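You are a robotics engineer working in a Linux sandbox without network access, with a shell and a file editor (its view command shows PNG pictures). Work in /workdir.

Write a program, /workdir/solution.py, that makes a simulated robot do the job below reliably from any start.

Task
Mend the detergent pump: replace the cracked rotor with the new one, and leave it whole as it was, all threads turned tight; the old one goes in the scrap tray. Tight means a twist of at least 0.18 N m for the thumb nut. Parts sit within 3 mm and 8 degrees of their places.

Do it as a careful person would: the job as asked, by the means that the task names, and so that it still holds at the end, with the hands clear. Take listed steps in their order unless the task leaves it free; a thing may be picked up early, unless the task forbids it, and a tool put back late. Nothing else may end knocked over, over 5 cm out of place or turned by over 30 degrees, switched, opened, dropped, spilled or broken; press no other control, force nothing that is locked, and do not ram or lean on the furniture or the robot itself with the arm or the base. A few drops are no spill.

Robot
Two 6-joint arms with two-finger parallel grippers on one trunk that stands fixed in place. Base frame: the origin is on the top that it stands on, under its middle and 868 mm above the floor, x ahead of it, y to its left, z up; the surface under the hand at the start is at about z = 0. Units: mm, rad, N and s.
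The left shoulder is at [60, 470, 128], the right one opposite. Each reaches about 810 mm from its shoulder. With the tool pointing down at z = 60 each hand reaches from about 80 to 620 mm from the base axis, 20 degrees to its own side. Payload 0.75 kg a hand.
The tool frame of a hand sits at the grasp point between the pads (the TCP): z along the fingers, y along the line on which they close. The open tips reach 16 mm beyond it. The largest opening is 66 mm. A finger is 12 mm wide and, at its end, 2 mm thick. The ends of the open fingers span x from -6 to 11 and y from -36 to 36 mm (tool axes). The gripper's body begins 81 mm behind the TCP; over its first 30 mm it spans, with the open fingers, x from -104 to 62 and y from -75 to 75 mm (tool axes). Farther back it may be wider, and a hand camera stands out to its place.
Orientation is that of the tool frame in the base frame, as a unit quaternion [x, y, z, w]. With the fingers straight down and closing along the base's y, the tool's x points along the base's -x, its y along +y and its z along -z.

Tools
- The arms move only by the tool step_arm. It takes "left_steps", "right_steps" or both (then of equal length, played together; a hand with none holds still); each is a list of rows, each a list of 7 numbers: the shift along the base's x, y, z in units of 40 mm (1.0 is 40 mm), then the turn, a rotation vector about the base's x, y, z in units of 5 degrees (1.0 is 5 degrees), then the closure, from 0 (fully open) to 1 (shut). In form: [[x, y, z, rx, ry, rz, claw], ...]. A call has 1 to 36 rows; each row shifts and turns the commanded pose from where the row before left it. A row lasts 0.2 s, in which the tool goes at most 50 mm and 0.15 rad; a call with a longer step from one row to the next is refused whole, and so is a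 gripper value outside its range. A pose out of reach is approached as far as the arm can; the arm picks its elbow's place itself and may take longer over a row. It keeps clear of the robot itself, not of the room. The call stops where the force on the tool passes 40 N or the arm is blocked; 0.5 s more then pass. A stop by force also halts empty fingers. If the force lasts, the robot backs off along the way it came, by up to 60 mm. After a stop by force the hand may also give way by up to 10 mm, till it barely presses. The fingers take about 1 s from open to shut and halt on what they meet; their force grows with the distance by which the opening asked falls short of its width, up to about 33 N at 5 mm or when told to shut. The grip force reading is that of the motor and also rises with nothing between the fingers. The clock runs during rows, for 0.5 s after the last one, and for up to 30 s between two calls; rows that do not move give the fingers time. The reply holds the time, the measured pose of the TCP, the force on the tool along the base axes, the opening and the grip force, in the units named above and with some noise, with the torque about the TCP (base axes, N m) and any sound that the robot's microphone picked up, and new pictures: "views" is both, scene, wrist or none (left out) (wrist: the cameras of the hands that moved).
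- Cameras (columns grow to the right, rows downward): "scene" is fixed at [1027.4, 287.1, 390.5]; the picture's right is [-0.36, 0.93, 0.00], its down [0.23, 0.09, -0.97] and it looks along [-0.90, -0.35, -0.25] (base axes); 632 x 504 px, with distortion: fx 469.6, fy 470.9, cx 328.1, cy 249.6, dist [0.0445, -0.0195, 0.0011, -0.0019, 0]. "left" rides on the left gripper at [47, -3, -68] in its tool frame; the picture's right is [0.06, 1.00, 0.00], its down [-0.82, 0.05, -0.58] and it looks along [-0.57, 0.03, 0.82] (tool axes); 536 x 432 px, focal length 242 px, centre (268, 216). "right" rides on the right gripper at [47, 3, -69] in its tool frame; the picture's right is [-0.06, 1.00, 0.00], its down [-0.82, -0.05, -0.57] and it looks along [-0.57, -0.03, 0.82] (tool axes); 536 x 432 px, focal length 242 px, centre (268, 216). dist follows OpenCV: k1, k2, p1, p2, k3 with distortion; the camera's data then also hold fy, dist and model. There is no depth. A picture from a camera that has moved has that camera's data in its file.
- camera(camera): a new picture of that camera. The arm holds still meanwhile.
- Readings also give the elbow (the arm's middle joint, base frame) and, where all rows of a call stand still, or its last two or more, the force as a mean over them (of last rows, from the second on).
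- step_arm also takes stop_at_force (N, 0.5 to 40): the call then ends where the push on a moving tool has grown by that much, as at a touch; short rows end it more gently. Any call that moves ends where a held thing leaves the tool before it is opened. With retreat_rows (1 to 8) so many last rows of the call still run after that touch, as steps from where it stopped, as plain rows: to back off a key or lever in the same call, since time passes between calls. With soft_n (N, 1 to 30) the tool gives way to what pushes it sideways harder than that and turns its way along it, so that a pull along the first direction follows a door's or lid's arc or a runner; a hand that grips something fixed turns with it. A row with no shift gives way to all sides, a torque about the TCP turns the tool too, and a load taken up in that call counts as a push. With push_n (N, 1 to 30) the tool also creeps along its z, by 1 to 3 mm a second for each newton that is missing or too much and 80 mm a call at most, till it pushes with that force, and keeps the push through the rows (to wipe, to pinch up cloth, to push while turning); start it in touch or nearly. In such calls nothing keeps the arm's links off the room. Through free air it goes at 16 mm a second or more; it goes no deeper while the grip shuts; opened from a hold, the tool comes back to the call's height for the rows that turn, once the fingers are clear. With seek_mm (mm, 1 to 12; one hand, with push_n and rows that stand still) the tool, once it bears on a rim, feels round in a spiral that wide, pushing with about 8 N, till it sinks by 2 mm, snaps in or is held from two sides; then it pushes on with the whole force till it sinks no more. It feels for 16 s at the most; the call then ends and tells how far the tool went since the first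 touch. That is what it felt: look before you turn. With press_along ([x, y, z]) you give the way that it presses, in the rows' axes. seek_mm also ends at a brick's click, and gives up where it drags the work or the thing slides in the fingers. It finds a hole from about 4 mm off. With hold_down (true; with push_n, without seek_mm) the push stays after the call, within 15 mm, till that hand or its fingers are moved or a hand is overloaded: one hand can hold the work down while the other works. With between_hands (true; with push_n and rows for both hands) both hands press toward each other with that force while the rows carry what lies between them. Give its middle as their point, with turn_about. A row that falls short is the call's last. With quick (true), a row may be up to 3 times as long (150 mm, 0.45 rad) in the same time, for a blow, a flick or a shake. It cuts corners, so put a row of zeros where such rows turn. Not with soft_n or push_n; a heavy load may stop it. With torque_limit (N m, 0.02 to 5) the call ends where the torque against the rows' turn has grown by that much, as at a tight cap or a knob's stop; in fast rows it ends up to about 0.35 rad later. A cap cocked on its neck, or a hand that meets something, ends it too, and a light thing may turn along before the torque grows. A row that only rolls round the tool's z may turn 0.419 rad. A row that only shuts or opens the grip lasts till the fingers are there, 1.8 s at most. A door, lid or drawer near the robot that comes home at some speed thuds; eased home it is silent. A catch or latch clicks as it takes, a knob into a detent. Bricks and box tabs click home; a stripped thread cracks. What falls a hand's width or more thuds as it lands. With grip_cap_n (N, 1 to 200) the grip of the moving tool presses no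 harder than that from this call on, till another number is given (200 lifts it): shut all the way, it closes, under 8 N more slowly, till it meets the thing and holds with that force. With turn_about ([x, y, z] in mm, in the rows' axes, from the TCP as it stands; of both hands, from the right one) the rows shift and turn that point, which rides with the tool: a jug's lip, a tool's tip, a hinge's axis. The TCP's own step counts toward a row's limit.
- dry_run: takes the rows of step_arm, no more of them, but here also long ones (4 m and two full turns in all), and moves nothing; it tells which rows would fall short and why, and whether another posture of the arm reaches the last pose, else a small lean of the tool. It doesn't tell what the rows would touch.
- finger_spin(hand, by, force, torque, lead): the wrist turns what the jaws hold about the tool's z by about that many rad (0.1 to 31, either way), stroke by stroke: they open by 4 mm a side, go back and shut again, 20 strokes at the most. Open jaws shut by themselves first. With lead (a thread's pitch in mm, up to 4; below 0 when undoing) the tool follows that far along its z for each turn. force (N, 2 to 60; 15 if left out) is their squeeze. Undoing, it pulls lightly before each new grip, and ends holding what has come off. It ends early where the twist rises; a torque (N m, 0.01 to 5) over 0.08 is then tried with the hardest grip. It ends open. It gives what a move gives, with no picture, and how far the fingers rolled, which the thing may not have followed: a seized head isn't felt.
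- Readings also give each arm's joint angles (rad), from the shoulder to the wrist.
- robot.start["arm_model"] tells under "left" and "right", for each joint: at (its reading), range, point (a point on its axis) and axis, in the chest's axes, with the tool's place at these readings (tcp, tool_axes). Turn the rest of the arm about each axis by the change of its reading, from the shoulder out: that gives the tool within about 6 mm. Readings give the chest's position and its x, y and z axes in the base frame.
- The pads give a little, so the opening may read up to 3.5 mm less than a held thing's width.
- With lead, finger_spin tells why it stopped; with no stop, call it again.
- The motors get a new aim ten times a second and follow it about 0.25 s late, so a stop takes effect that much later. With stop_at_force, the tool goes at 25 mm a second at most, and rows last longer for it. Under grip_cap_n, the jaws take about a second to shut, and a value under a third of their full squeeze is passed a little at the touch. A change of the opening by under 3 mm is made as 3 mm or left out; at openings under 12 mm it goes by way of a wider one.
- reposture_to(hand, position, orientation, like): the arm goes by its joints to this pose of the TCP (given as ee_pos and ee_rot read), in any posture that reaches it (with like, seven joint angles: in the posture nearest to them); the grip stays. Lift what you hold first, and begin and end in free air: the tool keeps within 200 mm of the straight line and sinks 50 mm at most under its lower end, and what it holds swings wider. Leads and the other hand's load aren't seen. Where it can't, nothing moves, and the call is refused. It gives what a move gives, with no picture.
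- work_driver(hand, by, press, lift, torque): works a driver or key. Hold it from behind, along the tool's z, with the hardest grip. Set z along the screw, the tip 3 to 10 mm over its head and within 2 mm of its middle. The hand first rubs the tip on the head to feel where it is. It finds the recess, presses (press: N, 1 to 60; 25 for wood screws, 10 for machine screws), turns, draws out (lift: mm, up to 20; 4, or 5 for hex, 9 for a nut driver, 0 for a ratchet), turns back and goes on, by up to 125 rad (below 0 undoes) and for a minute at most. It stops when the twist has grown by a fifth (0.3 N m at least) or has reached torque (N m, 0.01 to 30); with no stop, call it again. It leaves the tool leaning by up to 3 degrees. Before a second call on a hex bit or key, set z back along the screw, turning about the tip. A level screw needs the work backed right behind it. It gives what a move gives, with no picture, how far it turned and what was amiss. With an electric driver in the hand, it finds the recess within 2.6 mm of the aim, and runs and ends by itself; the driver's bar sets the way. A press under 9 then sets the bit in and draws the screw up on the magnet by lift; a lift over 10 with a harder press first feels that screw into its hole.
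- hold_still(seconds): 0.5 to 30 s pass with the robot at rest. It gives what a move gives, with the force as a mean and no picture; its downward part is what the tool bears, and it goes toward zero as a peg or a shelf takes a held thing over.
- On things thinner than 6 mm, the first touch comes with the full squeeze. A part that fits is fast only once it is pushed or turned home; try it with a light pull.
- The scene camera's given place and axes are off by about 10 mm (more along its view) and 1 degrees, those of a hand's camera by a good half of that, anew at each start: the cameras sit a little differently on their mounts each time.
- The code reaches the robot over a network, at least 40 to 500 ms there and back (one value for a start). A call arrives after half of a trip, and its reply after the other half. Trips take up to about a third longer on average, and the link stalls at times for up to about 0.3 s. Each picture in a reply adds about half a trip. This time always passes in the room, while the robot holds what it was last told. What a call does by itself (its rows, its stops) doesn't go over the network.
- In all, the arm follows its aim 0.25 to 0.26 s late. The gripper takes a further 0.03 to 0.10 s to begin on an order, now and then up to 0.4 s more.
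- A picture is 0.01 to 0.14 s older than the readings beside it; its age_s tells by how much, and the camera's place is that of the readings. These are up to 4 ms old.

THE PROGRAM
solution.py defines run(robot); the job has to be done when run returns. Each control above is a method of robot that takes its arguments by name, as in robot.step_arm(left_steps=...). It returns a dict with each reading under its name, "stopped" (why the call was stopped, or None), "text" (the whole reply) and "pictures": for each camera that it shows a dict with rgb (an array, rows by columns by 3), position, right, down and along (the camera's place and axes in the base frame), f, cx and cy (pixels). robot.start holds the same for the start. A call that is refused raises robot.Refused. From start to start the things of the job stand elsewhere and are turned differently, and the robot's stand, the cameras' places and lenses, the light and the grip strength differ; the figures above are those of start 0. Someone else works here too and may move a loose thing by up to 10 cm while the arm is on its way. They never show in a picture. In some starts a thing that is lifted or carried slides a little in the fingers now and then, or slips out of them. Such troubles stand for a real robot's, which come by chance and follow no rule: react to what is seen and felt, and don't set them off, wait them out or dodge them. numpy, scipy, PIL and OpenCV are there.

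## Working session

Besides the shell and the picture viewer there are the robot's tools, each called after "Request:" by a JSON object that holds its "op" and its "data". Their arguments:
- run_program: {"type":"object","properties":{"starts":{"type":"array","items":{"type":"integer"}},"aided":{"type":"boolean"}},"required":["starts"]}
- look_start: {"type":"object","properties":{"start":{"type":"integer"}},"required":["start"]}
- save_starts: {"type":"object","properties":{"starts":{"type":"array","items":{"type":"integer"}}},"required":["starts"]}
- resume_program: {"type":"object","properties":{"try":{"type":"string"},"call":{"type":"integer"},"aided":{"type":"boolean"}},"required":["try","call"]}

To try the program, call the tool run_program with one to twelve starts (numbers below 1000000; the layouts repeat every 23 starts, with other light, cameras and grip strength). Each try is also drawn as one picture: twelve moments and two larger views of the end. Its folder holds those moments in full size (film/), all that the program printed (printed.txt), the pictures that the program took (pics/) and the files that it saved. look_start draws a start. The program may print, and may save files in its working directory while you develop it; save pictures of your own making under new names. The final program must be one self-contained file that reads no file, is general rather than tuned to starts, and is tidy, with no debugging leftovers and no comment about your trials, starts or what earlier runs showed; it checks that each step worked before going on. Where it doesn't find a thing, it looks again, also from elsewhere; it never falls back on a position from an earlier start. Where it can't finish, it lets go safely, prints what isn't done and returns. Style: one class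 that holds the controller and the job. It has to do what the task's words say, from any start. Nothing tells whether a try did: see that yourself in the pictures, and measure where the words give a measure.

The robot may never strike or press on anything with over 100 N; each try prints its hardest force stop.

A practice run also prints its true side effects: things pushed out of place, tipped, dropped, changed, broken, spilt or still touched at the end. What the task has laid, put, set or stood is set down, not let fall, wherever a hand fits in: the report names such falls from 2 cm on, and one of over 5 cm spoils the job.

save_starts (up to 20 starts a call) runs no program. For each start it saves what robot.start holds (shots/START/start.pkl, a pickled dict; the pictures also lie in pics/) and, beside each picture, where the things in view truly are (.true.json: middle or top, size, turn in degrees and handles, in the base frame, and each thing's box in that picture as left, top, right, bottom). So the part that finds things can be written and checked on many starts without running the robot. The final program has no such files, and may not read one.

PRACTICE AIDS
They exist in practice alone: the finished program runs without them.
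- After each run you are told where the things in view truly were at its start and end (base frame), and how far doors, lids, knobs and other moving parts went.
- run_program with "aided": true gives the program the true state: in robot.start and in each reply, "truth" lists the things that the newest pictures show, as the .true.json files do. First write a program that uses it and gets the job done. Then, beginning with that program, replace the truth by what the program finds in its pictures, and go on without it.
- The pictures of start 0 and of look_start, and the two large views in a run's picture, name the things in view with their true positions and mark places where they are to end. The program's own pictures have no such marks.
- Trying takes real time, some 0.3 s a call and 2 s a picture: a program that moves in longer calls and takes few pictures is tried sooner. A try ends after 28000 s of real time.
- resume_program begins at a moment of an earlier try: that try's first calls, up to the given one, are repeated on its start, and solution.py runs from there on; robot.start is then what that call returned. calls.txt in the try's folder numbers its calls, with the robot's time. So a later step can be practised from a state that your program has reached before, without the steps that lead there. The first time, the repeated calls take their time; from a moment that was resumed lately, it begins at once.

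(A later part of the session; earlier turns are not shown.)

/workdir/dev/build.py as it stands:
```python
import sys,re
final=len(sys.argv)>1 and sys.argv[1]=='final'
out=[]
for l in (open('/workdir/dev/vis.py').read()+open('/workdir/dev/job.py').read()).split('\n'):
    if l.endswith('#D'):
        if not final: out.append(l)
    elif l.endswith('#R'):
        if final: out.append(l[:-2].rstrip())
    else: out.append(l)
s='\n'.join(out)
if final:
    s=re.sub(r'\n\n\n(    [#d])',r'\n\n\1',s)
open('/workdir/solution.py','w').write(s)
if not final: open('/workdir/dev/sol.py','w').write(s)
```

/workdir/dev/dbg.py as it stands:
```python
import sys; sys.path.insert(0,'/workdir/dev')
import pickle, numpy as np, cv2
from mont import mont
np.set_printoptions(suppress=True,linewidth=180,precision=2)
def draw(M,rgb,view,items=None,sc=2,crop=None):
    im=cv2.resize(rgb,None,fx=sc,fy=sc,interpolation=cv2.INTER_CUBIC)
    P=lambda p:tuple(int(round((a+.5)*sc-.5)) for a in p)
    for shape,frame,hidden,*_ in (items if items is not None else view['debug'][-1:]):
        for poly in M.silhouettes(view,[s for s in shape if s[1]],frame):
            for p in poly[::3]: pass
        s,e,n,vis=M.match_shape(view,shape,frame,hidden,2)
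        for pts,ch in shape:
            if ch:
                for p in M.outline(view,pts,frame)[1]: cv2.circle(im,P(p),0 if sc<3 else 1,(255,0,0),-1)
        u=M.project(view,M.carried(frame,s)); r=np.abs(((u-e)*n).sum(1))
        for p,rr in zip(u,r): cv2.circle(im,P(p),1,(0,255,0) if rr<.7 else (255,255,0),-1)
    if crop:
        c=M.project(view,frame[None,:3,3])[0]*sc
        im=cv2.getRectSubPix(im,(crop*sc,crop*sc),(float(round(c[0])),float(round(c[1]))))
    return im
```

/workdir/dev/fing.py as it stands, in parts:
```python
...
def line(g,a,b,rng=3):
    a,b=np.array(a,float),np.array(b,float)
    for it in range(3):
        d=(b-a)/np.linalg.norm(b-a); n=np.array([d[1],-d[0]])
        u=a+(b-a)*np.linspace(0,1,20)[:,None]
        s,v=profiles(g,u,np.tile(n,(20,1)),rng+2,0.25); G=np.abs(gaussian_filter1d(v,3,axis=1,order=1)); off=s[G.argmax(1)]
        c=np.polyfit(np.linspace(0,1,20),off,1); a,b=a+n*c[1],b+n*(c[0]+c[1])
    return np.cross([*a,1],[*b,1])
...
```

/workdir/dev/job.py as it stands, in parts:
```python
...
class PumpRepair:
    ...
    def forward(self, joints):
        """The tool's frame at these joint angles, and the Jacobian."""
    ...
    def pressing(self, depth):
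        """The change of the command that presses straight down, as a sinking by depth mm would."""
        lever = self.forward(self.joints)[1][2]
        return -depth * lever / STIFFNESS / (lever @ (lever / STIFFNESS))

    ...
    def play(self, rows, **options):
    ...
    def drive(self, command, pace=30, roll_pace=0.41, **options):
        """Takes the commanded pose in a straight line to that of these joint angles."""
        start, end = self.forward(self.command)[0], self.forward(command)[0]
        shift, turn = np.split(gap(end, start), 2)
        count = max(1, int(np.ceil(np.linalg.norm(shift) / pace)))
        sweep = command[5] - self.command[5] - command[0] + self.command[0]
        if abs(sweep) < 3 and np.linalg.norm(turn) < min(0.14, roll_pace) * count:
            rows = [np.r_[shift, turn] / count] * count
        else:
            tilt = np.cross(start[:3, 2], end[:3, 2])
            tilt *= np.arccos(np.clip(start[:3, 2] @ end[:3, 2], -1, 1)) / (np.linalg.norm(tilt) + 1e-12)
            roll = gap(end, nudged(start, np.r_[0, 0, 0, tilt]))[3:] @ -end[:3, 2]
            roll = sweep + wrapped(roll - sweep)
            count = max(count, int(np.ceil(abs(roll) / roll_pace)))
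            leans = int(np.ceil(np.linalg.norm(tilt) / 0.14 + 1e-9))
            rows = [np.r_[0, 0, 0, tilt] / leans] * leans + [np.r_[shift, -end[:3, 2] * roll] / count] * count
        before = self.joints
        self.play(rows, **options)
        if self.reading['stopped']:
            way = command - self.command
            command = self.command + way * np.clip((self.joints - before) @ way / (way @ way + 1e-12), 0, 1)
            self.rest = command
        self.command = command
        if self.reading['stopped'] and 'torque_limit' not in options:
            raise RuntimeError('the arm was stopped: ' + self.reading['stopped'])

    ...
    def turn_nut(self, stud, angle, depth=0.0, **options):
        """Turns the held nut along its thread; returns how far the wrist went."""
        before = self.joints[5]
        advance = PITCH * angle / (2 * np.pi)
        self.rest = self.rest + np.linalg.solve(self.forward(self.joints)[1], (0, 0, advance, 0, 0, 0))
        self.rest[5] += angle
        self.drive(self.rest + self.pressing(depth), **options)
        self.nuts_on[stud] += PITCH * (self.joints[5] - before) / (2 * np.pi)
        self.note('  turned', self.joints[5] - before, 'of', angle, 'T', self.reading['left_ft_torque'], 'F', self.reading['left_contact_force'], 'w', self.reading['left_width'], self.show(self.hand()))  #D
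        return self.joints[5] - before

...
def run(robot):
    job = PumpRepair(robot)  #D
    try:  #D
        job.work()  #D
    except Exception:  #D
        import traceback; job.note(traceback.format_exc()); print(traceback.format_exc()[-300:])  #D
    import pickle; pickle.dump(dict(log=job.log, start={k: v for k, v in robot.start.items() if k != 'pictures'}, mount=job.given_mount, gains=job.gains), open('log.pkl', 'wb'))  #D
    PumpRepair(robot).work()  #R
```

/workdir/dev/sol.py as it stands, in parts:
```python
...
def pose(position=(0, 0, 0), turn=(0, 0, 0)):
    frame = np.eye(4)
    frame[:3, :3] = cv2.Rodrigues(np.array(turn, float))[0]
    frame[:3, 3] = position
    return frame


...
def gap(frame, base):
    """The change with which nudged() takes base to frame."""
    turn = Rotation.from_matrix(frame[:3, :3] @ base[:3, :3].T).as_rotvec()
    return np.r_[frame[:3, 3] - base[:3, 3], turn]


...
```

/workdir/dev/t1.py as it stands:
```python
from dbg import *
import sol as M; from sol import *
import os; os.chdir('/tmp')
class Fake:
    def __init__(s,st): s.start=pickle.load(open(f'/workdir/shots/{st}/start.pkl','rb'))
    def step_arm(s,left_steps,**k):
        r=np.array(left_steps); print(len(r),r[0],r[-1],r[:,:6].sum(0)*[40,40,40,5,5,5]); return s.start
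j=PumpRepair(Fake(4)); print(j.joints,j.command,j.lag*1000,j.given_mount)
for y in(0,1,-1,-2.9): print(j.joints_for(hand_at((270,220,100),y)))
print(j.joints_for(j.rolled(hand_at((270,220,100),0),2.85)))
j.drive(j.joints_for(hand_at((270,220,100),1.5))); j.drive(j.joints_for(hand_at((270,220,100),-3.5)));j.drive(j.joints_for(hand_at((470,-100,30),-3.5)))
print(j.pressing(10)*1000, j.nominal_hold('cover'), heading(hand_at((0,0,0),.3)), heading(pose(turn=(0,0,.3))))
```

```bash
cd /workdir; cat > solution.py <<'E'
import numpy as np
def run(robot):
    s=1; out=[]
    for sh,tl,a in [(0.4,0,.41),(0.9,0,.41),(1.9,0,.41),(4,0,.41),(9,0,.41),(19,0,.41),(30,0,.2),(30,0,.3),(0,.01,.41),(0,.03,.41),(0,.06,.41),(0,.12,.41)]:
        r=[sh/40,0,0,np.degrees(tl)/5,0,np.degrees(a)/5,0]
        try: robot.step_arm(left_steps=[r,[-v for v in r]]); out.append((sh,tl,'ok'))
        except robot.Refused: out.append((sh,tl,'no'))
    print(out)
E
```

```text
(no output)
```

Request:
{"op": "run_program", "data": {"starts": [4], "aided": true}}

```text
start 4: the program ran to its end; ended at 12 s after 12 calls; force stops 0; side effects: none; picture: runs/011_start4/film.png
truly, at the start (base frame, mm): new rotor middle [250.0, 60.0, 14.0], turned -118.0 degrees; pump cover middle [270.0, 220.0, 69.0], turned -90.0 degrees; thumb nut middle [270.0, 262.0, 82.0], turned -90.0 degrees; thumb nut middle [270.0, 178.0, 82.0], turned -90.0 degrees; cracked rotor middle [270.0, 220.0, 64.0], turned -90.0 degrees; scrap tray top [260.0, 390.0, 4.0], turned -90.0 degrees; scrap tray middle [260.0, 390.0, 13.0], turned -90.0 degrees; belt switch middle [509.0, 385.0, 73.0], turned to 0.0 degrees (shut 0.0, open 50.0); large wooden board middle [554.0, -413.0, 6.0], turned -90.0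 degrees; main switch middle [509.0, 446.0, 73.0], turned to 0.0 degrees (shut 0.0, open 90.0); green wash button middle [509.0, 329.0, 68.0], slid to -0.0 (shut 0.0, open 4.0); red stop button middle [509.0, 287.0, 68.0], slid to -0.0 (shut 0.0, open 4.0); fork middle [540.0, -271.0, 25.0], turned 68.0 degrees; fork middle [591.0, -252.0, 22.0], turned 144.0 degrees
truly, at the end (base frame, mm): new rotor middle [250.0, 60.0, 14.0], turned -118.0 degrees; pump cover middle [270.0, 220.0, 69.0], turned -90.0 degrees; thumb nut middle [270.0, 262.0, 82.0], turned -90.0 degrees; thumb nut middle [270.0, 178.0, 82.0], turned -90.0 degrees; cracked rotor middle [270.0, 220.0, 64.0], turned -90.0 degrees; scrap tray top [260.0, 390.0, 4.0], turned -90.0 degrees; scrap tray middle [260.0, 390.0, 13.0], turned -90.0 degrees; belt switch middle [509.0, 385.0, 73.0], turned to 0.0 degrees (shut 0.0, open 50.0); main switch middle [509.0, 446.0, 73.0], turned to 0.0 degrees (shut 0.0, open 90.0); large wooden board middle [554.0, -413.0, 6.0], turned -90.0 degrees; green wash button middle [509.0, 329.0, 68.0], slid to -0.0 (shut 0.0, open 4.0); red stop button middle [509.0, 287.0, 68.0], slid to -0.0 (shut 0.0, open 4.0); fork middle [540.0, -271.0, 25.0], turned 68.0 degrees; fork middle [591.0, -252.0, 22.0], turned 144.0 degrees
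truly, parts that move: belt switch turns from 0 (shut) to 50 (open) degrees: 0 at the start, 0 to 0 on the way, 0 at the end; main switch turns from 0 (shut) to 90 (open) degrees: 0 at the start, 0 to 0 on the way, 0 at the end; green wash button slides from 0 (shut) to 4 (open) mm: -0 at the start, -0 to -0 on the way, -0 at the end; red stop button slides from 0 (shut) to 4 (open) mm: -0 at the start, -0 to -0 on the way, -0 at the end
[(0.4, 0, 'ok'), (0.9, 0, 'ok'), (1.9, 0, 'ok'), (4, 0, 'no'), (9, 0, 'no'), (19, 0, 'no'), (30, 0, 'no'), (30, 0, 'no'), (0, 0.01, 'ok'), (0, 0.03, 'ok'), (0, 0.06, 'ok'), (0, 0.12, 'no')]
```

```bash
cd /workdir; python3 - <<'E'
s=open('dev/job.py').read()
a=s.index("        start, end = self.forward(self.command)[0]"); b=s.index("        before = self.joints\n        self.play(rows")
s=s[:a]+'''        start, roll = self.forward(self.command)[0], command[5] - self.command[5]
        spins = int(np.ceil(abs(roll) / roll_pace)) if abs(roll) > 0.3 else 0
        rows = [np.r_[0, 0, 0, -start[:3, 2] * roll / spins] for _ in range(spins)]
        way = gap(self.forward(command)[0], start @ pose(turn=(0, 0, -roll if spins else 0)))
        count = int(np.ceil(max(np.linalg.norm(way[:3]) / pace, np.linalg.norm(way[3:]) / 0.14, 1)))
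        rows += [way / count] * count
'''+s[b:]
s=s.replace('"""Takes the commanded pose in a straight line to that of these joint angles."""','"""Takes the commanded pose to that of these joint angles: a large roll first, then a straight line."""')
s=s.replace('''        before = self.joints[5]
        advance''','''        before = self.joints[5]
        if depth:
            self.drive(self.rest + self.pressing(depth))
        advance''')
s=s.replace("print(traceback.format_exc()[-300:])","print(traceback.format_exc().strip().split('\\n')[-1])")
open('dev/job.py','w').write(s)
E
python3 dev/build.py; python3 dev/t1.py 2>&1 | sed -n 10,11p
```

```text
15 [ 0.    0.    0.   -0.    0.    4.07  0.  ] [-0.13 -0.52 -0.4   0.    0.   -0.8   0.  ] [ -47.6  -186.   -145.2    -0.      0.     85.95]
14 [ 0.    0.    0.   -0.    0.   -4.41  0.  ] [-0.   -0.   -0.   -0.    0.   -0.01  0.  ] [  -0.     -0.     -0.     -0.      0.   -286.48]
```

Request:
{"op": "run_program", "data": {"starts": [4,2,6,9], "aided": true}}

```text
start 4: the program ran to its end; ended at 449 s after 243 calls; force stops 1, the hardest at 45 N; side effects: head cover is still touched; picture: runs/012_start4/film.png
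truly, at the start (base frame, mm): new rotor middle [250.0, 60.0, 14.0], turned -118.0 degrees; pump cover middle [270.0, 220.0, 69.0], turned -90.0 degrees; thumb nut middle [270.0, 262.0, 82.0], turned -90.0 degrees; thumb nut middle [270.0, 178.0, 82.0], turned -90.0 degrees; cracked rotor middle [270.0, 220.0, 64.0], turned -90.0 degrees; scrap tray top [260.0, 390.0, 4.0], turned -90.0 degrees; scrap tray middle [260.0, 390.0, 13.0], turned -90.0 degrees; belt switch middle [509.0, 385.0, 73.0], turned to 0.0 degrees (shut 0.0, open 50.0); large wooden board middle [554.0, -413.0, 6.0], turned -90.0 degrees; main switch middle [509.0, 446.0, 73.0], turned to 0.0 degrees (shut 0.0, open 90.0); green wash button middle [509.0, 329.0, 68.0], slid to -0.0 (shut 0.0, open 4.0); red stop button middle [509.0, 287.0, 68.0], slid to -0.0 (shut 0.0, open 4.0); fork middle [540.0, -271.0, 25.0], turned 68.0 degrees; fork middle [591.0, -252.0, 22.0], turned 144.0 degrees
truly, at the end (base frame, mm): new rotor middle [250.0, 60.0, 14.0], turned -118.0 degrees; pump cover middle [270.0, 220.0, 69.0], turned -90.0 degrees; thumb nut middle [375.0, 218.0, 8.0], turned -53.0 degrees; thumb nut middle [164.0, 221.0, 8.0], turned 104.0 degrees; cracked rotor middle [270.0, 220.0, 64.0], turned -90.0 degrees; scrap tray top [260.0, 390.0, 4.0], turned -90.0 degrees; scrap tray middle [260.0, 390.0, 13.0], turned -90.0 degrees; red stop button middle [509.0, 287.0, 68.0], slid to -0.0 (shut 0.0, open 4.0); large wooden board middle [554.0, -413.0, 6.0], turned -90.0 degrees; green wash button middle [509.0, 329.0, 68.0], slid to -0.0 (shut 0.0, open 4.0); fork middle [540.0, -271.0, 25.0], turned 68.0 degrees; main switch middle [509.0, 446.0, 73.0], turned to 0.0 degrees (shut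 0.0, open 90.0); fork middle [591.0, -252.0, 22.0], turned 144.0 degrees
truly, parts that move: belt switch turns from 0 (shut) to 50 (open) degrees: 0 at the start, 0 to 0 on the way, 0 at the end; main switch turns from 0 (shut) to 90 (open) degrees: 0 at the start, 0 to 0 on the way, 0 at the end; green wash button slides from 0 (shut) to 4 (open) mm: -0 at the start, -0 to -0 on the way, -0 at the end; red stop button slides from 0 (shut) to 4 (open) mm: -0 at the start, -0 to -0 on the way, -0 at the end
RuntimeError: the arm was stopped: stopped in row 1 (left hand): the force on the tool passed its limit at 45 N (the readings are from after the stop); the commanded pose is now the measured one

start 2: the program ran to its end; ended at 190 s after 139 calls; force stops 0; side effects: none; picture: runs/012_start2/film.png
truly, at the start (base frame, mm): new rotor middle [342.0, 42.0, 14.0], turned -177.0 degrees; pump cover middle [320.0, 320.0, 69.0], turned -90.0 degrees; thumb nut middle [320.0, 362.0, 82.0], turned -90.0 degrees; thumb nut middle [320.0, 278.0, 82.0], turned -90.0 degrees; cracked rotor middle [320.0, 320.0, 64.0], turned -90.0 degrees; scrap tray top [380.0, 201.0, 4.0], turned -175.0 degrees; large wooden board middle [604.0, -313.0, 6.0], turned -90.0 degrees; scrap tray middle [380.0, 201.0, 13.0], turned -175.0 degrees; fork middle [590.0, -171.0, 25.0], turned 68.0 degrees; red stop button middle [559.0, 387.0, 68.0], slid to -0.0 (shut 0.0, open 4.0); green wash button middle [559.0, 429.0, 68.0], slid to -0.0 (shut 0.0, open 4.0); fork middle [641.0, -152.0, 22.0], turned 144.0 degrees; belt switch middle [559.0, 485.0, 73.0], turned to 0.0 degrees (shut 0.0, open 50.0)
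truly, at the end (base frame, mm): new rotor middle [342.0, 42.0, 14.0], turned -177.0 degrees; pump cover middle [320.0, 320.0, 69.0], turned -90.0 degrees; thumb nut middle [320.0, 362.0, 82.0], turned -90.0 degrees; thumb nut middle [215.0, 322.0, 8.0], turned 85.0 degrees; cracked rotor middle [320.0, 320.0, 64.0], turned -90.0 degrees; scrap tray top [380.0, 201.0, 4.0], turned -175.0 degrees; scrap tray middle [380.0, 201.0, 13.0], turned -175.0 degrees; red stop button middle [559.0, 387.0, 68.0], slid to -0.0 (shut 0.0, open 4.0); green wash button middle [559.0, 429.0, 68.0], slid to -0.0 (shut 0.0, open 4.0); large wooden board middle [604.0, -313.0, 6.0], turned -90.0 degrees; fork middle [590.0, -171.0, 25.0], turned 68.0 degrees; fork middle [641.0, -152.0, 22.0], turned 144.0 degrees
truly, parts that move: red stop button slides from 0 (shut) to 4 (open) mm: -0 at the start, -0 to -0 on the way, -0 at the end; green wash button slides from 0 (shut) to 4 (open) mm: -0 at the start, -0 to -0 on the way, -0 at the end; belt switch turns from 0 (shut) to 50 (open) degrees: 0 at the start, 0 to 0 on the way, 0 at the end; main switch turns from 0 (shut) to 90 (open) degrees: 0 at the start, 0 to 0 on the way, 0 at the end
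RuntimeError: a nut is not on its stud

start 6: the program ran to its end; ended at 83 s after 50 calls; force stops 0; side effects: none; picture: runs/012_start6/film.png
truly, at the start (base frame, mm): new rotor middle [99.0, 55.0, 14.0], turned -144.0 degrees; pump cover middle [170.0, 220.0, 69.0], turned -90.0 degrees; thumb nut middle [170.0, 262.0, 82.0], turned -90.0 degrees; thumb nut middle [170.0, 178.0, 82.0], turned -90.0 degrees; cracked rotor middle [170.0, 220.0, 64.0], turned -90.0 degrees; scrap tray top [81.0, 269.0, 4.0], turned -92.0 degrees; large wooden board middle [454.0, -413.0, 6.0], turned -90.0 degrees; belt switch middle [409.0, 385.0, 73.0], turned to 0.0 degrees (shut 0.0, open 50.0); main switch middle [409.0, 446.0, 73.0], turned to 0.0 degrees (shut 0.0, open 90.0); fork middle [440.0, -271.0, 25.0], turned 68.0 degrees; green wash button middle [409.0, 329.0, 68.0], slid to -0.0 (shut 0.0, open 4.0); red stop button middle [409.0, 287.0, 68.0], slid to -0.0 (shut 0.0, open 4.0); fork middle [491.0, -252.0, 22.0], turned 144.0 degrees; scrap tray middle [81.0, 269.0, 13.0], turned -92.0 degrees
truly, at the end (base frame, mm): new rotor middle [99.0, 55.0, 14.0], turned -144.0 degrees; pump cover middle [170.0, 220.0, 69.0], turned -90.0 degrees; thumb nut middle [170.0, 262.0, 82.0], turned -90.0 degrees; thumb nut middle [170.0, 178.0, 82.0], turned -90.0 degrees; cracked rotor middle [170.0, 220.0, 64.0], turned -90.0 degrees; scrap tray top [81.0, 269.0, 4.0], turned -92.0 degrees; scrap tray middle [81.0, 269.0, 13.0], turned -92.0 degrees; large wooden board middle [454.0, -413.0, 6.0], turned -90.0 degrees; fork middle [440.0, -271.0, 25.0], turned 68.0 degrees; green wash button middle [409.0, 329.0, 68.0], slid to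 -0.0 (shut 0.0, open 4.0); fork middle [491.0, -252.0, 22.0], turned 144.0 degrees; belt switch middle [409.0, 385.0, 73.0], turned to 0.0 degrees (shut 0.0, open 50.0); main switch middle [409.0, 446.0, 73.0], turned to 0.0 degrees (shut 0.0, open 90.0)
truly, parts that move: belt switch turns from 0 (shut) to 50 (open) degrees: 0 at the start, 0 to 0 on the way, 0 at the end; main switch turns from 0 (shut) to 90 (open) degrees: 0 at the start, 0 to 0 on the way, 0 at the end; green wash button slides from 0 (shut) to 4 (open) mm: -0 at the start, -0 to -0 on the way, -0 at the end; red stop button slides from 0 (shut) to 4 (open) mm: -0 at the start, -0 to -0 on the way, -0 at the end
RuntimeError: a nut is not on its stud

start 9: the program ran to its end; ended at 26 s after 14 calls; force stops 0; side effects: none; picture: runs/012_start9/film.png
truly, at the start (base frame, mm): new rotor middle [181.0, 102.0, 14.0], turned -171.0 degrees; pump cover middle [270.0, 220.0, 69.0], turned -90.0 degrees; thumb nut middle [270.0, 262.0, 82.0], turned -90.0 degrees; thumb nut middle [270.0, 178.0, 82.0], turned -90.0 degrees; cracked rotor middle [270.0, 220.0, 64.0], turned -90.0 degrees; scrap tray top [359.0, 232.0, 4.0], turned 94.0 degrees; large wooden board middle [554.0, -413.0, 6.0], turned -90.0 degrees; fork middle [540.0, -271.0, 25.0], turned 68.0 degrees; fork middle [591.0, -252.0, 22.0], turned 144.0 degrees; scrap tray middle [359.0, 232.0, 13.0], turned 94.0 degrees; belt switch middle [509.0, 385.0, 73.0], turned to 0.0 degrees (shut 0.0, open 50.0); green wash button middle [509.0, 329.0, 68.0], slid to -0.0 (shut 0.0, open 4.0); red stop button middle [509.0, 287.0, 68.0], slid to -0.0 (shut 0.0, open 4.0); main switch middle [509.0, 446.0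, 73.0], turned to 0.0 degrees (shut 0.0, open 90.0)
truly, at the end (base frame, mm): new rotor middle [181.0, 102.0, 14.0], turned -171.0 degrees; pump cover middle [270.0, 220.0, 69.0], turned -90.0 degrees; thumb nut middle [270.0, 262.0, 82.0], turned -90.0 degrees; thumb nut middle [270.0, 178.0, 82.0], turned -90.0 degrees; cracked rotor middle [270.0, 220.0, 64.0], turned -90.0 degrees; scrap tray top [359.0, 232.0, 4.0], turned 94.0 degrees; large wooden board middle [554.0, -413.0, 6.0], turned -90.0 degrees; fork middle [540.0, -271.0, 25.0], turned 68.0 degrees; fork middle [591.0, -252.0, 22.0], turned 144.0 degrees; scrap tray middle [359.0, 232.0, 13.0], turned 94.0 degrees
truly, parts that move: belt switch turns from 0 (shut) to 50 (open) degrees: 0 at the start, 0 to 0 on the way, 0 at the end; green wash button slides from 0 (shut) to 4 (open) mm: -0 at the start, -0 to -0 on the way, -0 at the end; red stop button slides from 0 (shut) to 4 (open) mm: -0 at the start, -0 to -0 on the way, -0 at the end; main switch turns from 0 (shut) to 90 (open) degrees: 0 at the start, 0 to 0 on the way, 0 at the end
RuntimeError: the pump was not found
```

```bash
cd /workdir; cut -c1-220 runs/012_start4/notes.txt | awk 'NR<=75'; echo ...; tail -32 runs/012_start4/notes.txt | cut -c1-220 | head -18; grep -v move runs/012_start9/notes.txt | cut -c1-200 | head -24; ls runs/012_start4/pics | head -12
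```

```text
   1    2.0       move [236.68 293.12 270.    -0.    -0.   -45.  ] miss [-3.38  0.08  0.5 ] [-0.02  0.26 -0.03] lag [ -5.12  -8.89   9.    -0.59 -20.77  -5.08] F [-0.4, -0.9, -1.8]
   2    3.3 camera [3.5  8.49 3.43] [-0.27  0.12  0.05] 0.99
   2    3.3     pump 25 0.18 err [0.02 0.02 0.14] [-3.69  2.95  0.06] hand [-36.54  55.84 270.34  -4.89   0.38 -12.98]
   2    3.3     pump 46 0.36 err [ 0.21 -0.03 -7.35] [ 4.74 24.84 -0.26] hand [-24.52  62.01 262.85  -4.38  24.02 -22.03]
   2    3.3     pump 25 0.18 err [-0.01 -0.02  0.27] [1.43 1.92 0.05] hand [-46.9   47.42 270.47  -0.46   2.19  -1.49]
   2    3.3     pump 21 0.15 err [-0.02  0.01  0.28] [-2.69  0.16  0.18] hand [  55.81   36.57  270.48   -1.45    2.56 -102.87]
   2    3.3     pump 3 0.3 err [-0.01 -0.   -0.1 ] [ 1.09  2.19 -0.86] hand [-1143.5     88.26   270.1     -0.84     2.17    -3.42]
   2    3.3     pump 1 0.1 err [-0.   0.  -0.1] [ 1.4   1.81 -0.06] hand [-1103.17   313.68   270.1      0.05     2.13   -14.08]
   2    3.3     pump 6 0.75 err [-0.01 -0.   -0.08] [ 0.57  2.86 -0.55] hand [-1138.24  -140.68   270.12    -2.1      1.93     8.37]
   2    3.3     pump 4 0.57 err [-0.    0.01 -0.12] [1.91 1.81 0.22] hand [  88.27 1143.5   270.08    2.44    0.    -92.35]
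   3    6.3       move [ -32.45  972.86  270.     -0.      0.   -107.4 ] miss [ 3.3   0.85 -6.  ] [0.73 0.11 0.77] lag [ -1.91 -13.64   3.8    2.29 -17.98  -9.21] F [-2.0, 3.1, -2.7]
   5   10.0       move [-123.39 1149.04  270.     -0.      0.   -132.4 ] miss [-0.36  0.54  2.3 ] [-0.42  0.23 -0.54] lag [ -0.81 -10.35   4.79  -0.49 -18.15  -2.8 ] F [0.4, -2.3, 1.5]
   7   14.9       move [226.12 992.38 270.    -0.    -0.   -72.4 ] miss [ 0.05  2.9  -3.7 ] [0.35 0.51 0.18] lag [  2.47 -10.76  -2.22   0.61 -17.11  -1.16] F [-2.0, 2.3, -1.8]
   8   16.2     pump 13 0.23 err [-0.2  -0.02  0.62] [-2.9  -2.78  0.42] hand [-390.79  158.86  268.02   -2.82   -2.48  -26.62]
   8   16.2     pump 21 0.38 err [-0.53  0.09  0.21] [-1.23 -4.6   0.41] hand [-351.73  233.52  267.61   -2.06   -4.03  -38.01]
   8   16.2     pump 9 0.15 err [ 0.11 -0.28  0.3 ] [-2.19 -0.9   1.14] hand [-414.21   77.85  267.7    -1.88   -1.04  -14.42]
   8   16.2     pump 9 0.15 err [0.14 0.06 0.04] [ 0.32 -3.57 -1.01] hand [-158.92 -390.45  267.44    3.39    0.32   62.04]
   9   18.8       move [-317.5  -517.11  270.      0.     -0.     82.82] miss [ 1.15 -4.91  3.9 ] [-0.04 -1.03  0.3 ] lag [ -6.53  -7.98   3.27   1.32 -14.59 -10.16] F [1.9, -1.1, 0.8]
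  10   20.0     pump 126 0.96 err [0.03 0.33 1.84] [ 2.    0.22 -0.06] hand [ 39.54 213.96 274.24   2.     0.22  -4.89]
  11   23.4       move [ 50.  -0. 160.   0.  -0.  -0.] miss [-4.89  5.13 -5.26] [0.75 1.13 0.65] lag [ -4.48  -5.82  -5.73  -1.28 -17.41 -13.98] F [-2.5, 2.0, -0.9]
  12   24.6     pump 94 0.99 err [-0.    0.21 -0.76] [ 1.82 -0.95 -0.45] hand [ 49.68   0.6  158.64  -0.24  -1.04  -0.69]
  13   27.0       move [  3.4   19.71 160.     0.    -0.    80.21] miss [ 4.76 -1.83  3.04] [-0.68 -0.64 -0.51] lag [ -0.25  -7.09   1.76  -1.51 -14.05  -4.98] F [3.0, -1.4, 0.2]
  14   28.2     pump 179 0.98 err [ 0.77  0.38 -0.74] [ 1.91 -1.   -0.15] hand [  6.13  19.88 162.46  -0.38  -0.23  80.01]
  15   31.3       move [  2.83 -39.9  160.    -0.    -0.   -85.94] miss [ 1.78  0.27 -4.24] [ 0.67 -0.15 -0.38] lag [ -0.66 -13.57   1.11   4.12 -11.54  -2.58] F [-0.9, 2.8, -0.6]
  16   32.6     pump 146 0.97 err [ 0.81  0.26 -1.48] [ 1.46 -1.04 -0.28] hand [  3.55 -40.25 155.12   0.28   0.39 -86.29]
  17   35.2       move [  -9.71   -2.39  160.     -0.      0.   -166.16] miss [ 1.5  -1.23  3.62] [-0.34 -0.44  0.05] lag [ -0.79 -11.92   6.73   5.57 -13.08  -3.86] F [1.1, -2.2, 0.1]
  18   36.5     pump 178 0.86 err [ 1.34  0.39 -1.12] [ 1.56 -1.05 -0.13] hand [  -9.28   -2.7   162.98   -0.17   -0.11 -165.94]
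  19   39.1       move [  0.     0.   160.    -0.    -0.   -40.11] miss [-0.47  0.71  0.08] [ 0.08  0.22 -0.07] lag [  0.16 -11.63   6.54   5.57 -15.36  -1.88] F [-2.1, 1.8, -1.0]
  20   40.3     pump 224 0.99 err [ 0.91  0.34 -0.75] [ 1.66 -0.96 -0.17] hand [ -0.6    0.07 160.45   0.06   0.35 -40.11]
  20   40.3 surveyed [268.63 219.33  -0.  ] mount [3.58 8.67 3.46] [-0.17  0.06  0.1 ]
  21   42.2       move [  9.62 -11.51 250.    -0.    -0.   -50.09] miss [-2.02 -3.06 -2.85] [0.34 0.28 0.24] lag [ -6.08 -16.42   6.3    5.67 -14.79 -10.51] F [-1.1, 1.4, -1.4]
  22   43.4     pump 159 0.94 err [ 1.28  0.16 -0.9 ] [ 1.56 -0.94  0.18] hand [  8.37 -13.95 247.9    0.29   0.42 -50.11]
  23   45.2       move [-32.1   73.73 270.    -0.    -0.   -44.89] miss [0.4  0.64 3.7 ] [-0.39 -0.25 -0.36] lag [ -3.36 -14.14  11.83   4.47 -18.01  -4.39] F [0.8, -1.8, 1.4]
  24   46.4     pump 93 0.71 err [ 1.44  1.   -0.47] [ 1.62 -1.    0.27] hand [-31.84  75.21 273.53  -0.33  -0.32 -44.7 ]
  24   46.4     measure tray [-20.12 179.73   0.04  -0.     0.     0.01] 32 0.51
  24   46.4     measure tray [ -7.15 174.13   0.04   0.     0.    36.14] 10 0.14
  24   46.4     measure tray [ -9.39 170.24  -1.38  -0.    -0.03  90.11] 73 1.
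  24   46.4     measure tray [-13.19 169.84   0.02   0.     0.   136.27] 12 0.18
  24   46.4     measure tray [327.26 243.63   0.05   0.     0.    83.48] 2 0.03
  24   46.4     measure tray [294.86 256.49  -0.1    0.     0.   112.95] 5 0.09
  24   46.4     measure tray [ 289.11  270.2    -0.11    0.      0.   -177.65] 5 0.1
  24   46.4     measure tray [306.04 209.59  -0.13  -0.     0.   -89.12] 12 0.2
  25   48.7       move [  4.54 164.67 135.    -0.    -0.   -21.8 ] miss [-4.15 -1.49  3.43] [-0.56 -0.81 -0.09] lag [ -8.79  -5.14   5.82   1.89 -18.38  -8.39] F [0.7, 0.5, 1.2]
  26   50.0     pump 82 0.85 err [-0.19  2.48  0.7 ] [ 1.73 -0.33 -0.34] hand [  0.26 164.35 134.7   -0.18   0.64 -22.48]
  26   50.0     measure tray [-10.29 170.6   -0.63  -0.01  -0.01  90.  ] 132 1.
  26   50.0 found tray [-10.29 170.6   -0.63  -0.01  -0.01  90.  ]
  27   52.6       move [  9.62 -11.51 250.    -0.    -0.   -50.09] miss [-2.52 -0.92 -4.8 ] [0.37 0.55 0.69] lag [-12.1   -7.24  -1.38   0.   -15.67 -17.39] F [-1.5, 0.8, -1.3]
  28   54.0     pump 162 0.95 err [ 1.44  0.65 -0.83] [ 1.46 -0.86  0.11] hand [ 10.84 -13.36 245.47   0.21  -0.28 -49.99]
  28   54.0     measure new rotor [ -20.42 -160.84   -0.1    -0.     -0.01  -26.2 ] 19 0.83
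  28   54.0     measure new rotor [ -17.42 -160.87   -0.01   -0.      0.     13.01] 6 0.29
  28   54.0     measure new rotor [ -21.97 -159.4     0.02    0.     -0.     62.  ] 14 0.48
  28   54.0     measure new rotor [ -20.55 -160.77   -0.1    -0.01   -0.01  152.5 ] 19 0.83
  28   54.0     measure new rotor [302.38 127.86   0.03   0.     0.   -44.86] 10 0.38
  28   54.0     measure new rotor [308.28 129.2    0.04  -0.     0.   -26.23] 13 0.45
  28   54.0     measure new rotor [299.79 126.59   0.    -0.    -0.    16.65] 10 0.3
  28   54.0     measure new rotor [303.39 127.88   0.03  -0.    -0.    72.06] 8 0.31
  29   56.6       move [ -14.16 -174.47  135.     -0.     -0.    -65.33] miss [ 3.61  1.56 -3.53] [ 0.02  0.07 -0.46] lag [ -6.78  -9.1   -5.63  -0.69 -10.19  -8.39] F [-1.3, 2.5, -1.0]
  30   58.1     pump 2 1. err [ 1.69 -0.54 -1.04] [ 1.13 -0.91  0.01] hand [ -10.   -173.39  131.46    0.      0.09  -65.54]
  30   58.1     measure new rotor [ -20.52 -158.9    -0.04   -0.      0.01  -28.17] 44 0.98
  30   58.1 found new rotor [ -20.52 -158.9    -0.04   -0.      0.01  -28.17]
  31   61.0       move [-99.23 -13.85 170.    -0.    -0.   -67.38] miss [ 4.07 -4.32  4.67] [-0.48 -0.26  0.12] lag [ -2.86 -14.49   3.37  -0.69 -13.88  -6.1 ] F [1.6, -2.4, 0.7]
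  32   62.2     pump 88 0.58 err [ 2.19  0.42 -0.67] [ 1.34 -1.29 -0.05] hand [-95.21 -16.59 172.83  -0.6   -0.69 -67.52]
  32   62.2     bare 1. 3816
  32   62.2 spot for nut [-105.   -0.    0.   -0.    0.    0.]
  34   65.5     fingers 44 -> 43.9 0.2
  35   68.7       move [  0.  -42.  122.   -0.    0.  143.7] miss [4.04 1.1  4.03] [-0.33 -0.14 -0.37] lag [  4.2  -12.43   9.28  -1.68 -18.44   2.9 ] F [-0.8, 2.8, -0.8]
  36   70.0       move [  0.  -42.  122.   -0.    0.  143.7] miss [ 1.14 -2.2   0.73] [-0.4  -0.36 -0.27] lag [  3.28 -13.04  11.56  -1.18 -14.47   4.54] F [0.9, -0.5, 1.0]
  37   71.3       move [  0.  -42.  122.   -0.    0.  143.7] miss [-0.56 -0.    0.23] [0.1  0.07 0.36] lag [  2.54 -13.06  12.07  -1.2  -16.19   0.  ] F [0.9, -2.1, 0.8]
  38   72.7     pump 152 0.72 err [ 1.19  0.36 -2.6 ] [ 1.48 -0.9  -0.31] hand [ -0.46 -41.47 120.3    0.42   0.29 143.8 ]
  39   74.4       move [  0.   -42.    94.     0.     0.   143.53] miss [-1.26  0.93 -0.2 ] [-0.19 -0.11  0.01] lag [  2.54  -9.18   6.54  -1.48 -12.25  -0.59] F [0.8, 0.1, 1.1]
  40   75.6     pump 150 0.75 err [ 0.81  0.47 -1.38] [ 1.57 -0.96 -0.49] hand [ -1.54 -39.96  94.52   0.23  -0.27 143.26]
  40   75.6     measure nut [  0.06 -42.04  74.13   0.03   0.03  -0.  ] 52 0.79
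  41   77.2       move [  0.   -42.    94.13  -0.     0.   143.5 ] miss [-1.74  1.64 -0.81] [ 0.3  -0.06 -0.35] lag [  0.51  -6.94   1.87   1.12 -12.25  -0.01] F [-0.5, 1.4, -0.2]
  42   78.4       move [  0.   -42.    94.13  -0.     0.   143.5 ] miss [-1.14  0.44 -1.31] [ 0.23  0.09 -0.13] lag [ -0.96  -7.65  -0.05   1.85 -12.25  -0.33] F [-1.8, 1.5, -0.8]
  43   79.6       move [  0.   -42.    94.13  -0.     0.   143.5 ] miss [ 0.56 -0.96  0.59] [0.01 0.15 0.34] lag [ -0.45  -9.75   3.98   0.47 -12.25  -0.33] F [-1.2, -0.6, -1.2]
...
 234  433.9 spot for cover [105. 120.   0.  -0.   0.   0.]
 236  436.9     fingers 66 -> 65.5 0.1
 237  439.5       move [  3.    0.  131.5   0.    0.   -0. ] miss [-2.35 -1.26  0.49] [-0.42  0.03  0.4 ] lag [ -2.3   -5.02   5.57  -3.43 -14.79   0.43] F [0.7, -0.4, -0.1]
 238  440.7     pump 166 0.74 err [ 3.1  -0.08 -0.59] [ 2.16  0.79 -0.47] hand [  2.27   0.89 129.11   1.26   2.74  -0.23]
 239  442.4       move [  3.   -0.  103.5   0.    0.   -0. ] miss [-0.43 -0.3  -1.09] [ 0.44  0.11 -0.24] lag [ -4.61  -8.47   7.34  -0.95 -17.36  -0.46] F [1.1, -0.2, 1.4]
 240  443.6     pump 87 0.45 err [ 2.35  0.19 -0.85] [ 1.98  0.64 -0.36] hand [  0.52   0.67 101.25   0.37   0.18  -0.02]
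 241  445.7       move [ 3.  -0.  81.5  0.   0.  -0. ] miss [0.57 0.4  9.51] [-0.47 -0.47  0.1 ] lag [ -3.68   0.53  12.71  -0.19 -26.36  -1.2 ] F [-5.0, 2.9, 26.2]
 242  446.9       move [ 3.  -0.  81.5  0.   0.  -0. ] miss [0.47 0.4  9.51] [-0.59 -0.46 -0.02] lag [ -2.38   9.53  17.26  -0.4  -35.36   0.11] F [-4.2, 4.0, 34.9]
 243  448.5    !! stopped in row 1 (left hand): the force on the tool passed its limit at 45 N (the readings are from after the stop); the commanded pose is now the measured one ['stops so far: 1, the hardest at 45 N', '
 243  448.5 Traceback (most recent call last):
  File "solution.py", line 1061, in run
    job.work()  #D
    ~~~~~~~~^^
  File "solution.py", line 1048, in work
    self.remove_cover()
    ~~~~~~~~~~~~~~~~~^^
  File "solution.py", line 1007, in remove_cover
    self.lift_off('cover', self.pump(z=COVER_SEAT), 26)
   2    2.9 camera [-4.58 -3.76 10.78] [ 0.09  0.22 -0.15] 0.92
   2    2.9     pump 27 0.18 err [0.01 0.01 0.3 ] [-1.82  1.15 -0.32] hand [-31.55  60.82 268.7   -2.03   0.08 -14.66]
   2    2.9     pump 26 0.17 err [ 0.01 -0.03 -3.13] [3.22 1.41 0.26] hand [-18.83  65.84 265.27   2.68   2.39 -25.58]
   2    2.9     pump 28 0.2 err [ 0.02 -0.01  1.1 ] [2.43 3.66 0.44] hand [-42.99  53.33 269.5   -0.56   4.38  -2.41]
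   2    2.9     pump 26 0.18 err [-0.01  0.01  0.02] [-2.18 -0.12 -0.19] hand [  60.82   31.57  268.42   -1.2     1.7  -104.55]
   2    2.9     pump 15 0.27 err [-0.03  0.01  0.09] [ 0.13 -3.23  0.66] hand [-497.41  181.8   268.49   -0.15   -3.28  -51.45]
   2    2.9     pump 13 0.23 err [-0.    0.02  0.16] [-0.97 -1.86  2.33] hand [-451.35  276.99  268.56   -1.39   -1.55  -61.27]
   2    2.9     pump 10 0.17 err [0.02 0.01 0.2 ] [-0.51 -1.36  0.95] hand [-523.56   79.35  268.6    -0.28   -1.43  -39.74]
   2    2.9     pump 10 0.18 err [-0.02  0.01 -0.13] [ 0.88 -1.96  0.15] hand [-181.79 -497.4   268.27    2.11    0.73   38.01]
   2    2.9     pump 10 0.83 err [ 0.    0.01 -0.07] [-1.17  4.4   1.72] hand [-1079.69    19.06   268.33    -3.73     2.48    -1.38]
   2    2.9     pump 8 0.62 err [ 0.    0.01 -0.1 ] [-0.63  3.69  2.5 ] hand [-1054.38   233.18   268.3     -2.36     2.83   -12.08]
   2    2.9     pump 9 0.69 err [ 0.01  0.01 -0.07] [0.39 2.7  2.77] hand [-1061.96  -195.82   268.33    -1.88     1.94    11.08]
   2    2.9     pump 5 0.71 err [ 0.    0.01 -0.13] [2.29 1.53 2.09] hand [  19.06 1079.69  268.27    2.72   -0.74  -91.11]
   6   10.0     pump 4 0.44 err [-0.    0.02 -0.11] [1.6  1.04 0.26] hand [  30.04 1190.1   269.09    2.07   -0.27 -119.75]
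   6   10.0     pump 0 0. err [0. 0. 0.] [0. 0. 0.] hand [ 265.87 1160.4   269.2     0.12   -0.23 -131.48]
   6   10.0     pump 4 0.44 err [ 0.01  0.02 -0.1 ] [1.63 0.82 0.68] hand [-206.98 1172.35  269.1     2.02   -0.05 -107.87]
   6   10.0     pump 4 0.29 err [ 0.01  0.02 -0.1 ] [1.59 0.76 0.87] hand [-1190.1     30.06   269.1      0.47     1.9    -29.15]
   8   14.5     pump 24 0.42 err [-0.79  0.02  0.27] [ 0.62 -6.18 -1.36] hand [-359.2   174.87  271.47   -0.1    -5.98  -32.65]
   8   14.5     pump 23 0.4 err [-0.89  0.06  0.48] [-0.33 -6.02 -0.46] hand [-317.38  242.81  271.68   -2.09   -5.4   -43.25]
   8   14.5     pump 10 0.17 err [0.05 0.06 0.5 ] [-1.15 -2.04  0.86] hand [-385.95  100.13  271.7    -0.93   -1.91  -19.12]
   8   14.5     pump 12 0.19 err [ 0.14 -0.13 -0.17] [-0.28 -0.72 -0.91] hand [-174.61 -358.3   271.03    0.46   -0.29   57.66]
  10   17.8     pump 23 0.17 err [-0.16 -1.56 -9.83] [ 8.01 -0.34 -0.12] hand [ 38.83 225.03 262.07   8.06  -1.02  -6.53]
  10   17.8     pump 44 0.34 err [ 0.15 -0.36 -3.26] [0.57 2.78 1.41] hand [ 83.33 213.93 268.64   1.15   2.12 -16.46]
  10   17.8     pump 34 0.22 err [-0.29 -0.71 -3.24] [ 0.92 -1.3  -1.88] hand [ -6.92 229.07 268.66   1.28  -1.59   3.21]
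000_left.json
000_left.png
000_right.json
000_right.png
000_scene.json
000_scene.png
002_left.json
002_left.png
005_left.json
005_left.png
007_left.json
007_left.png
```

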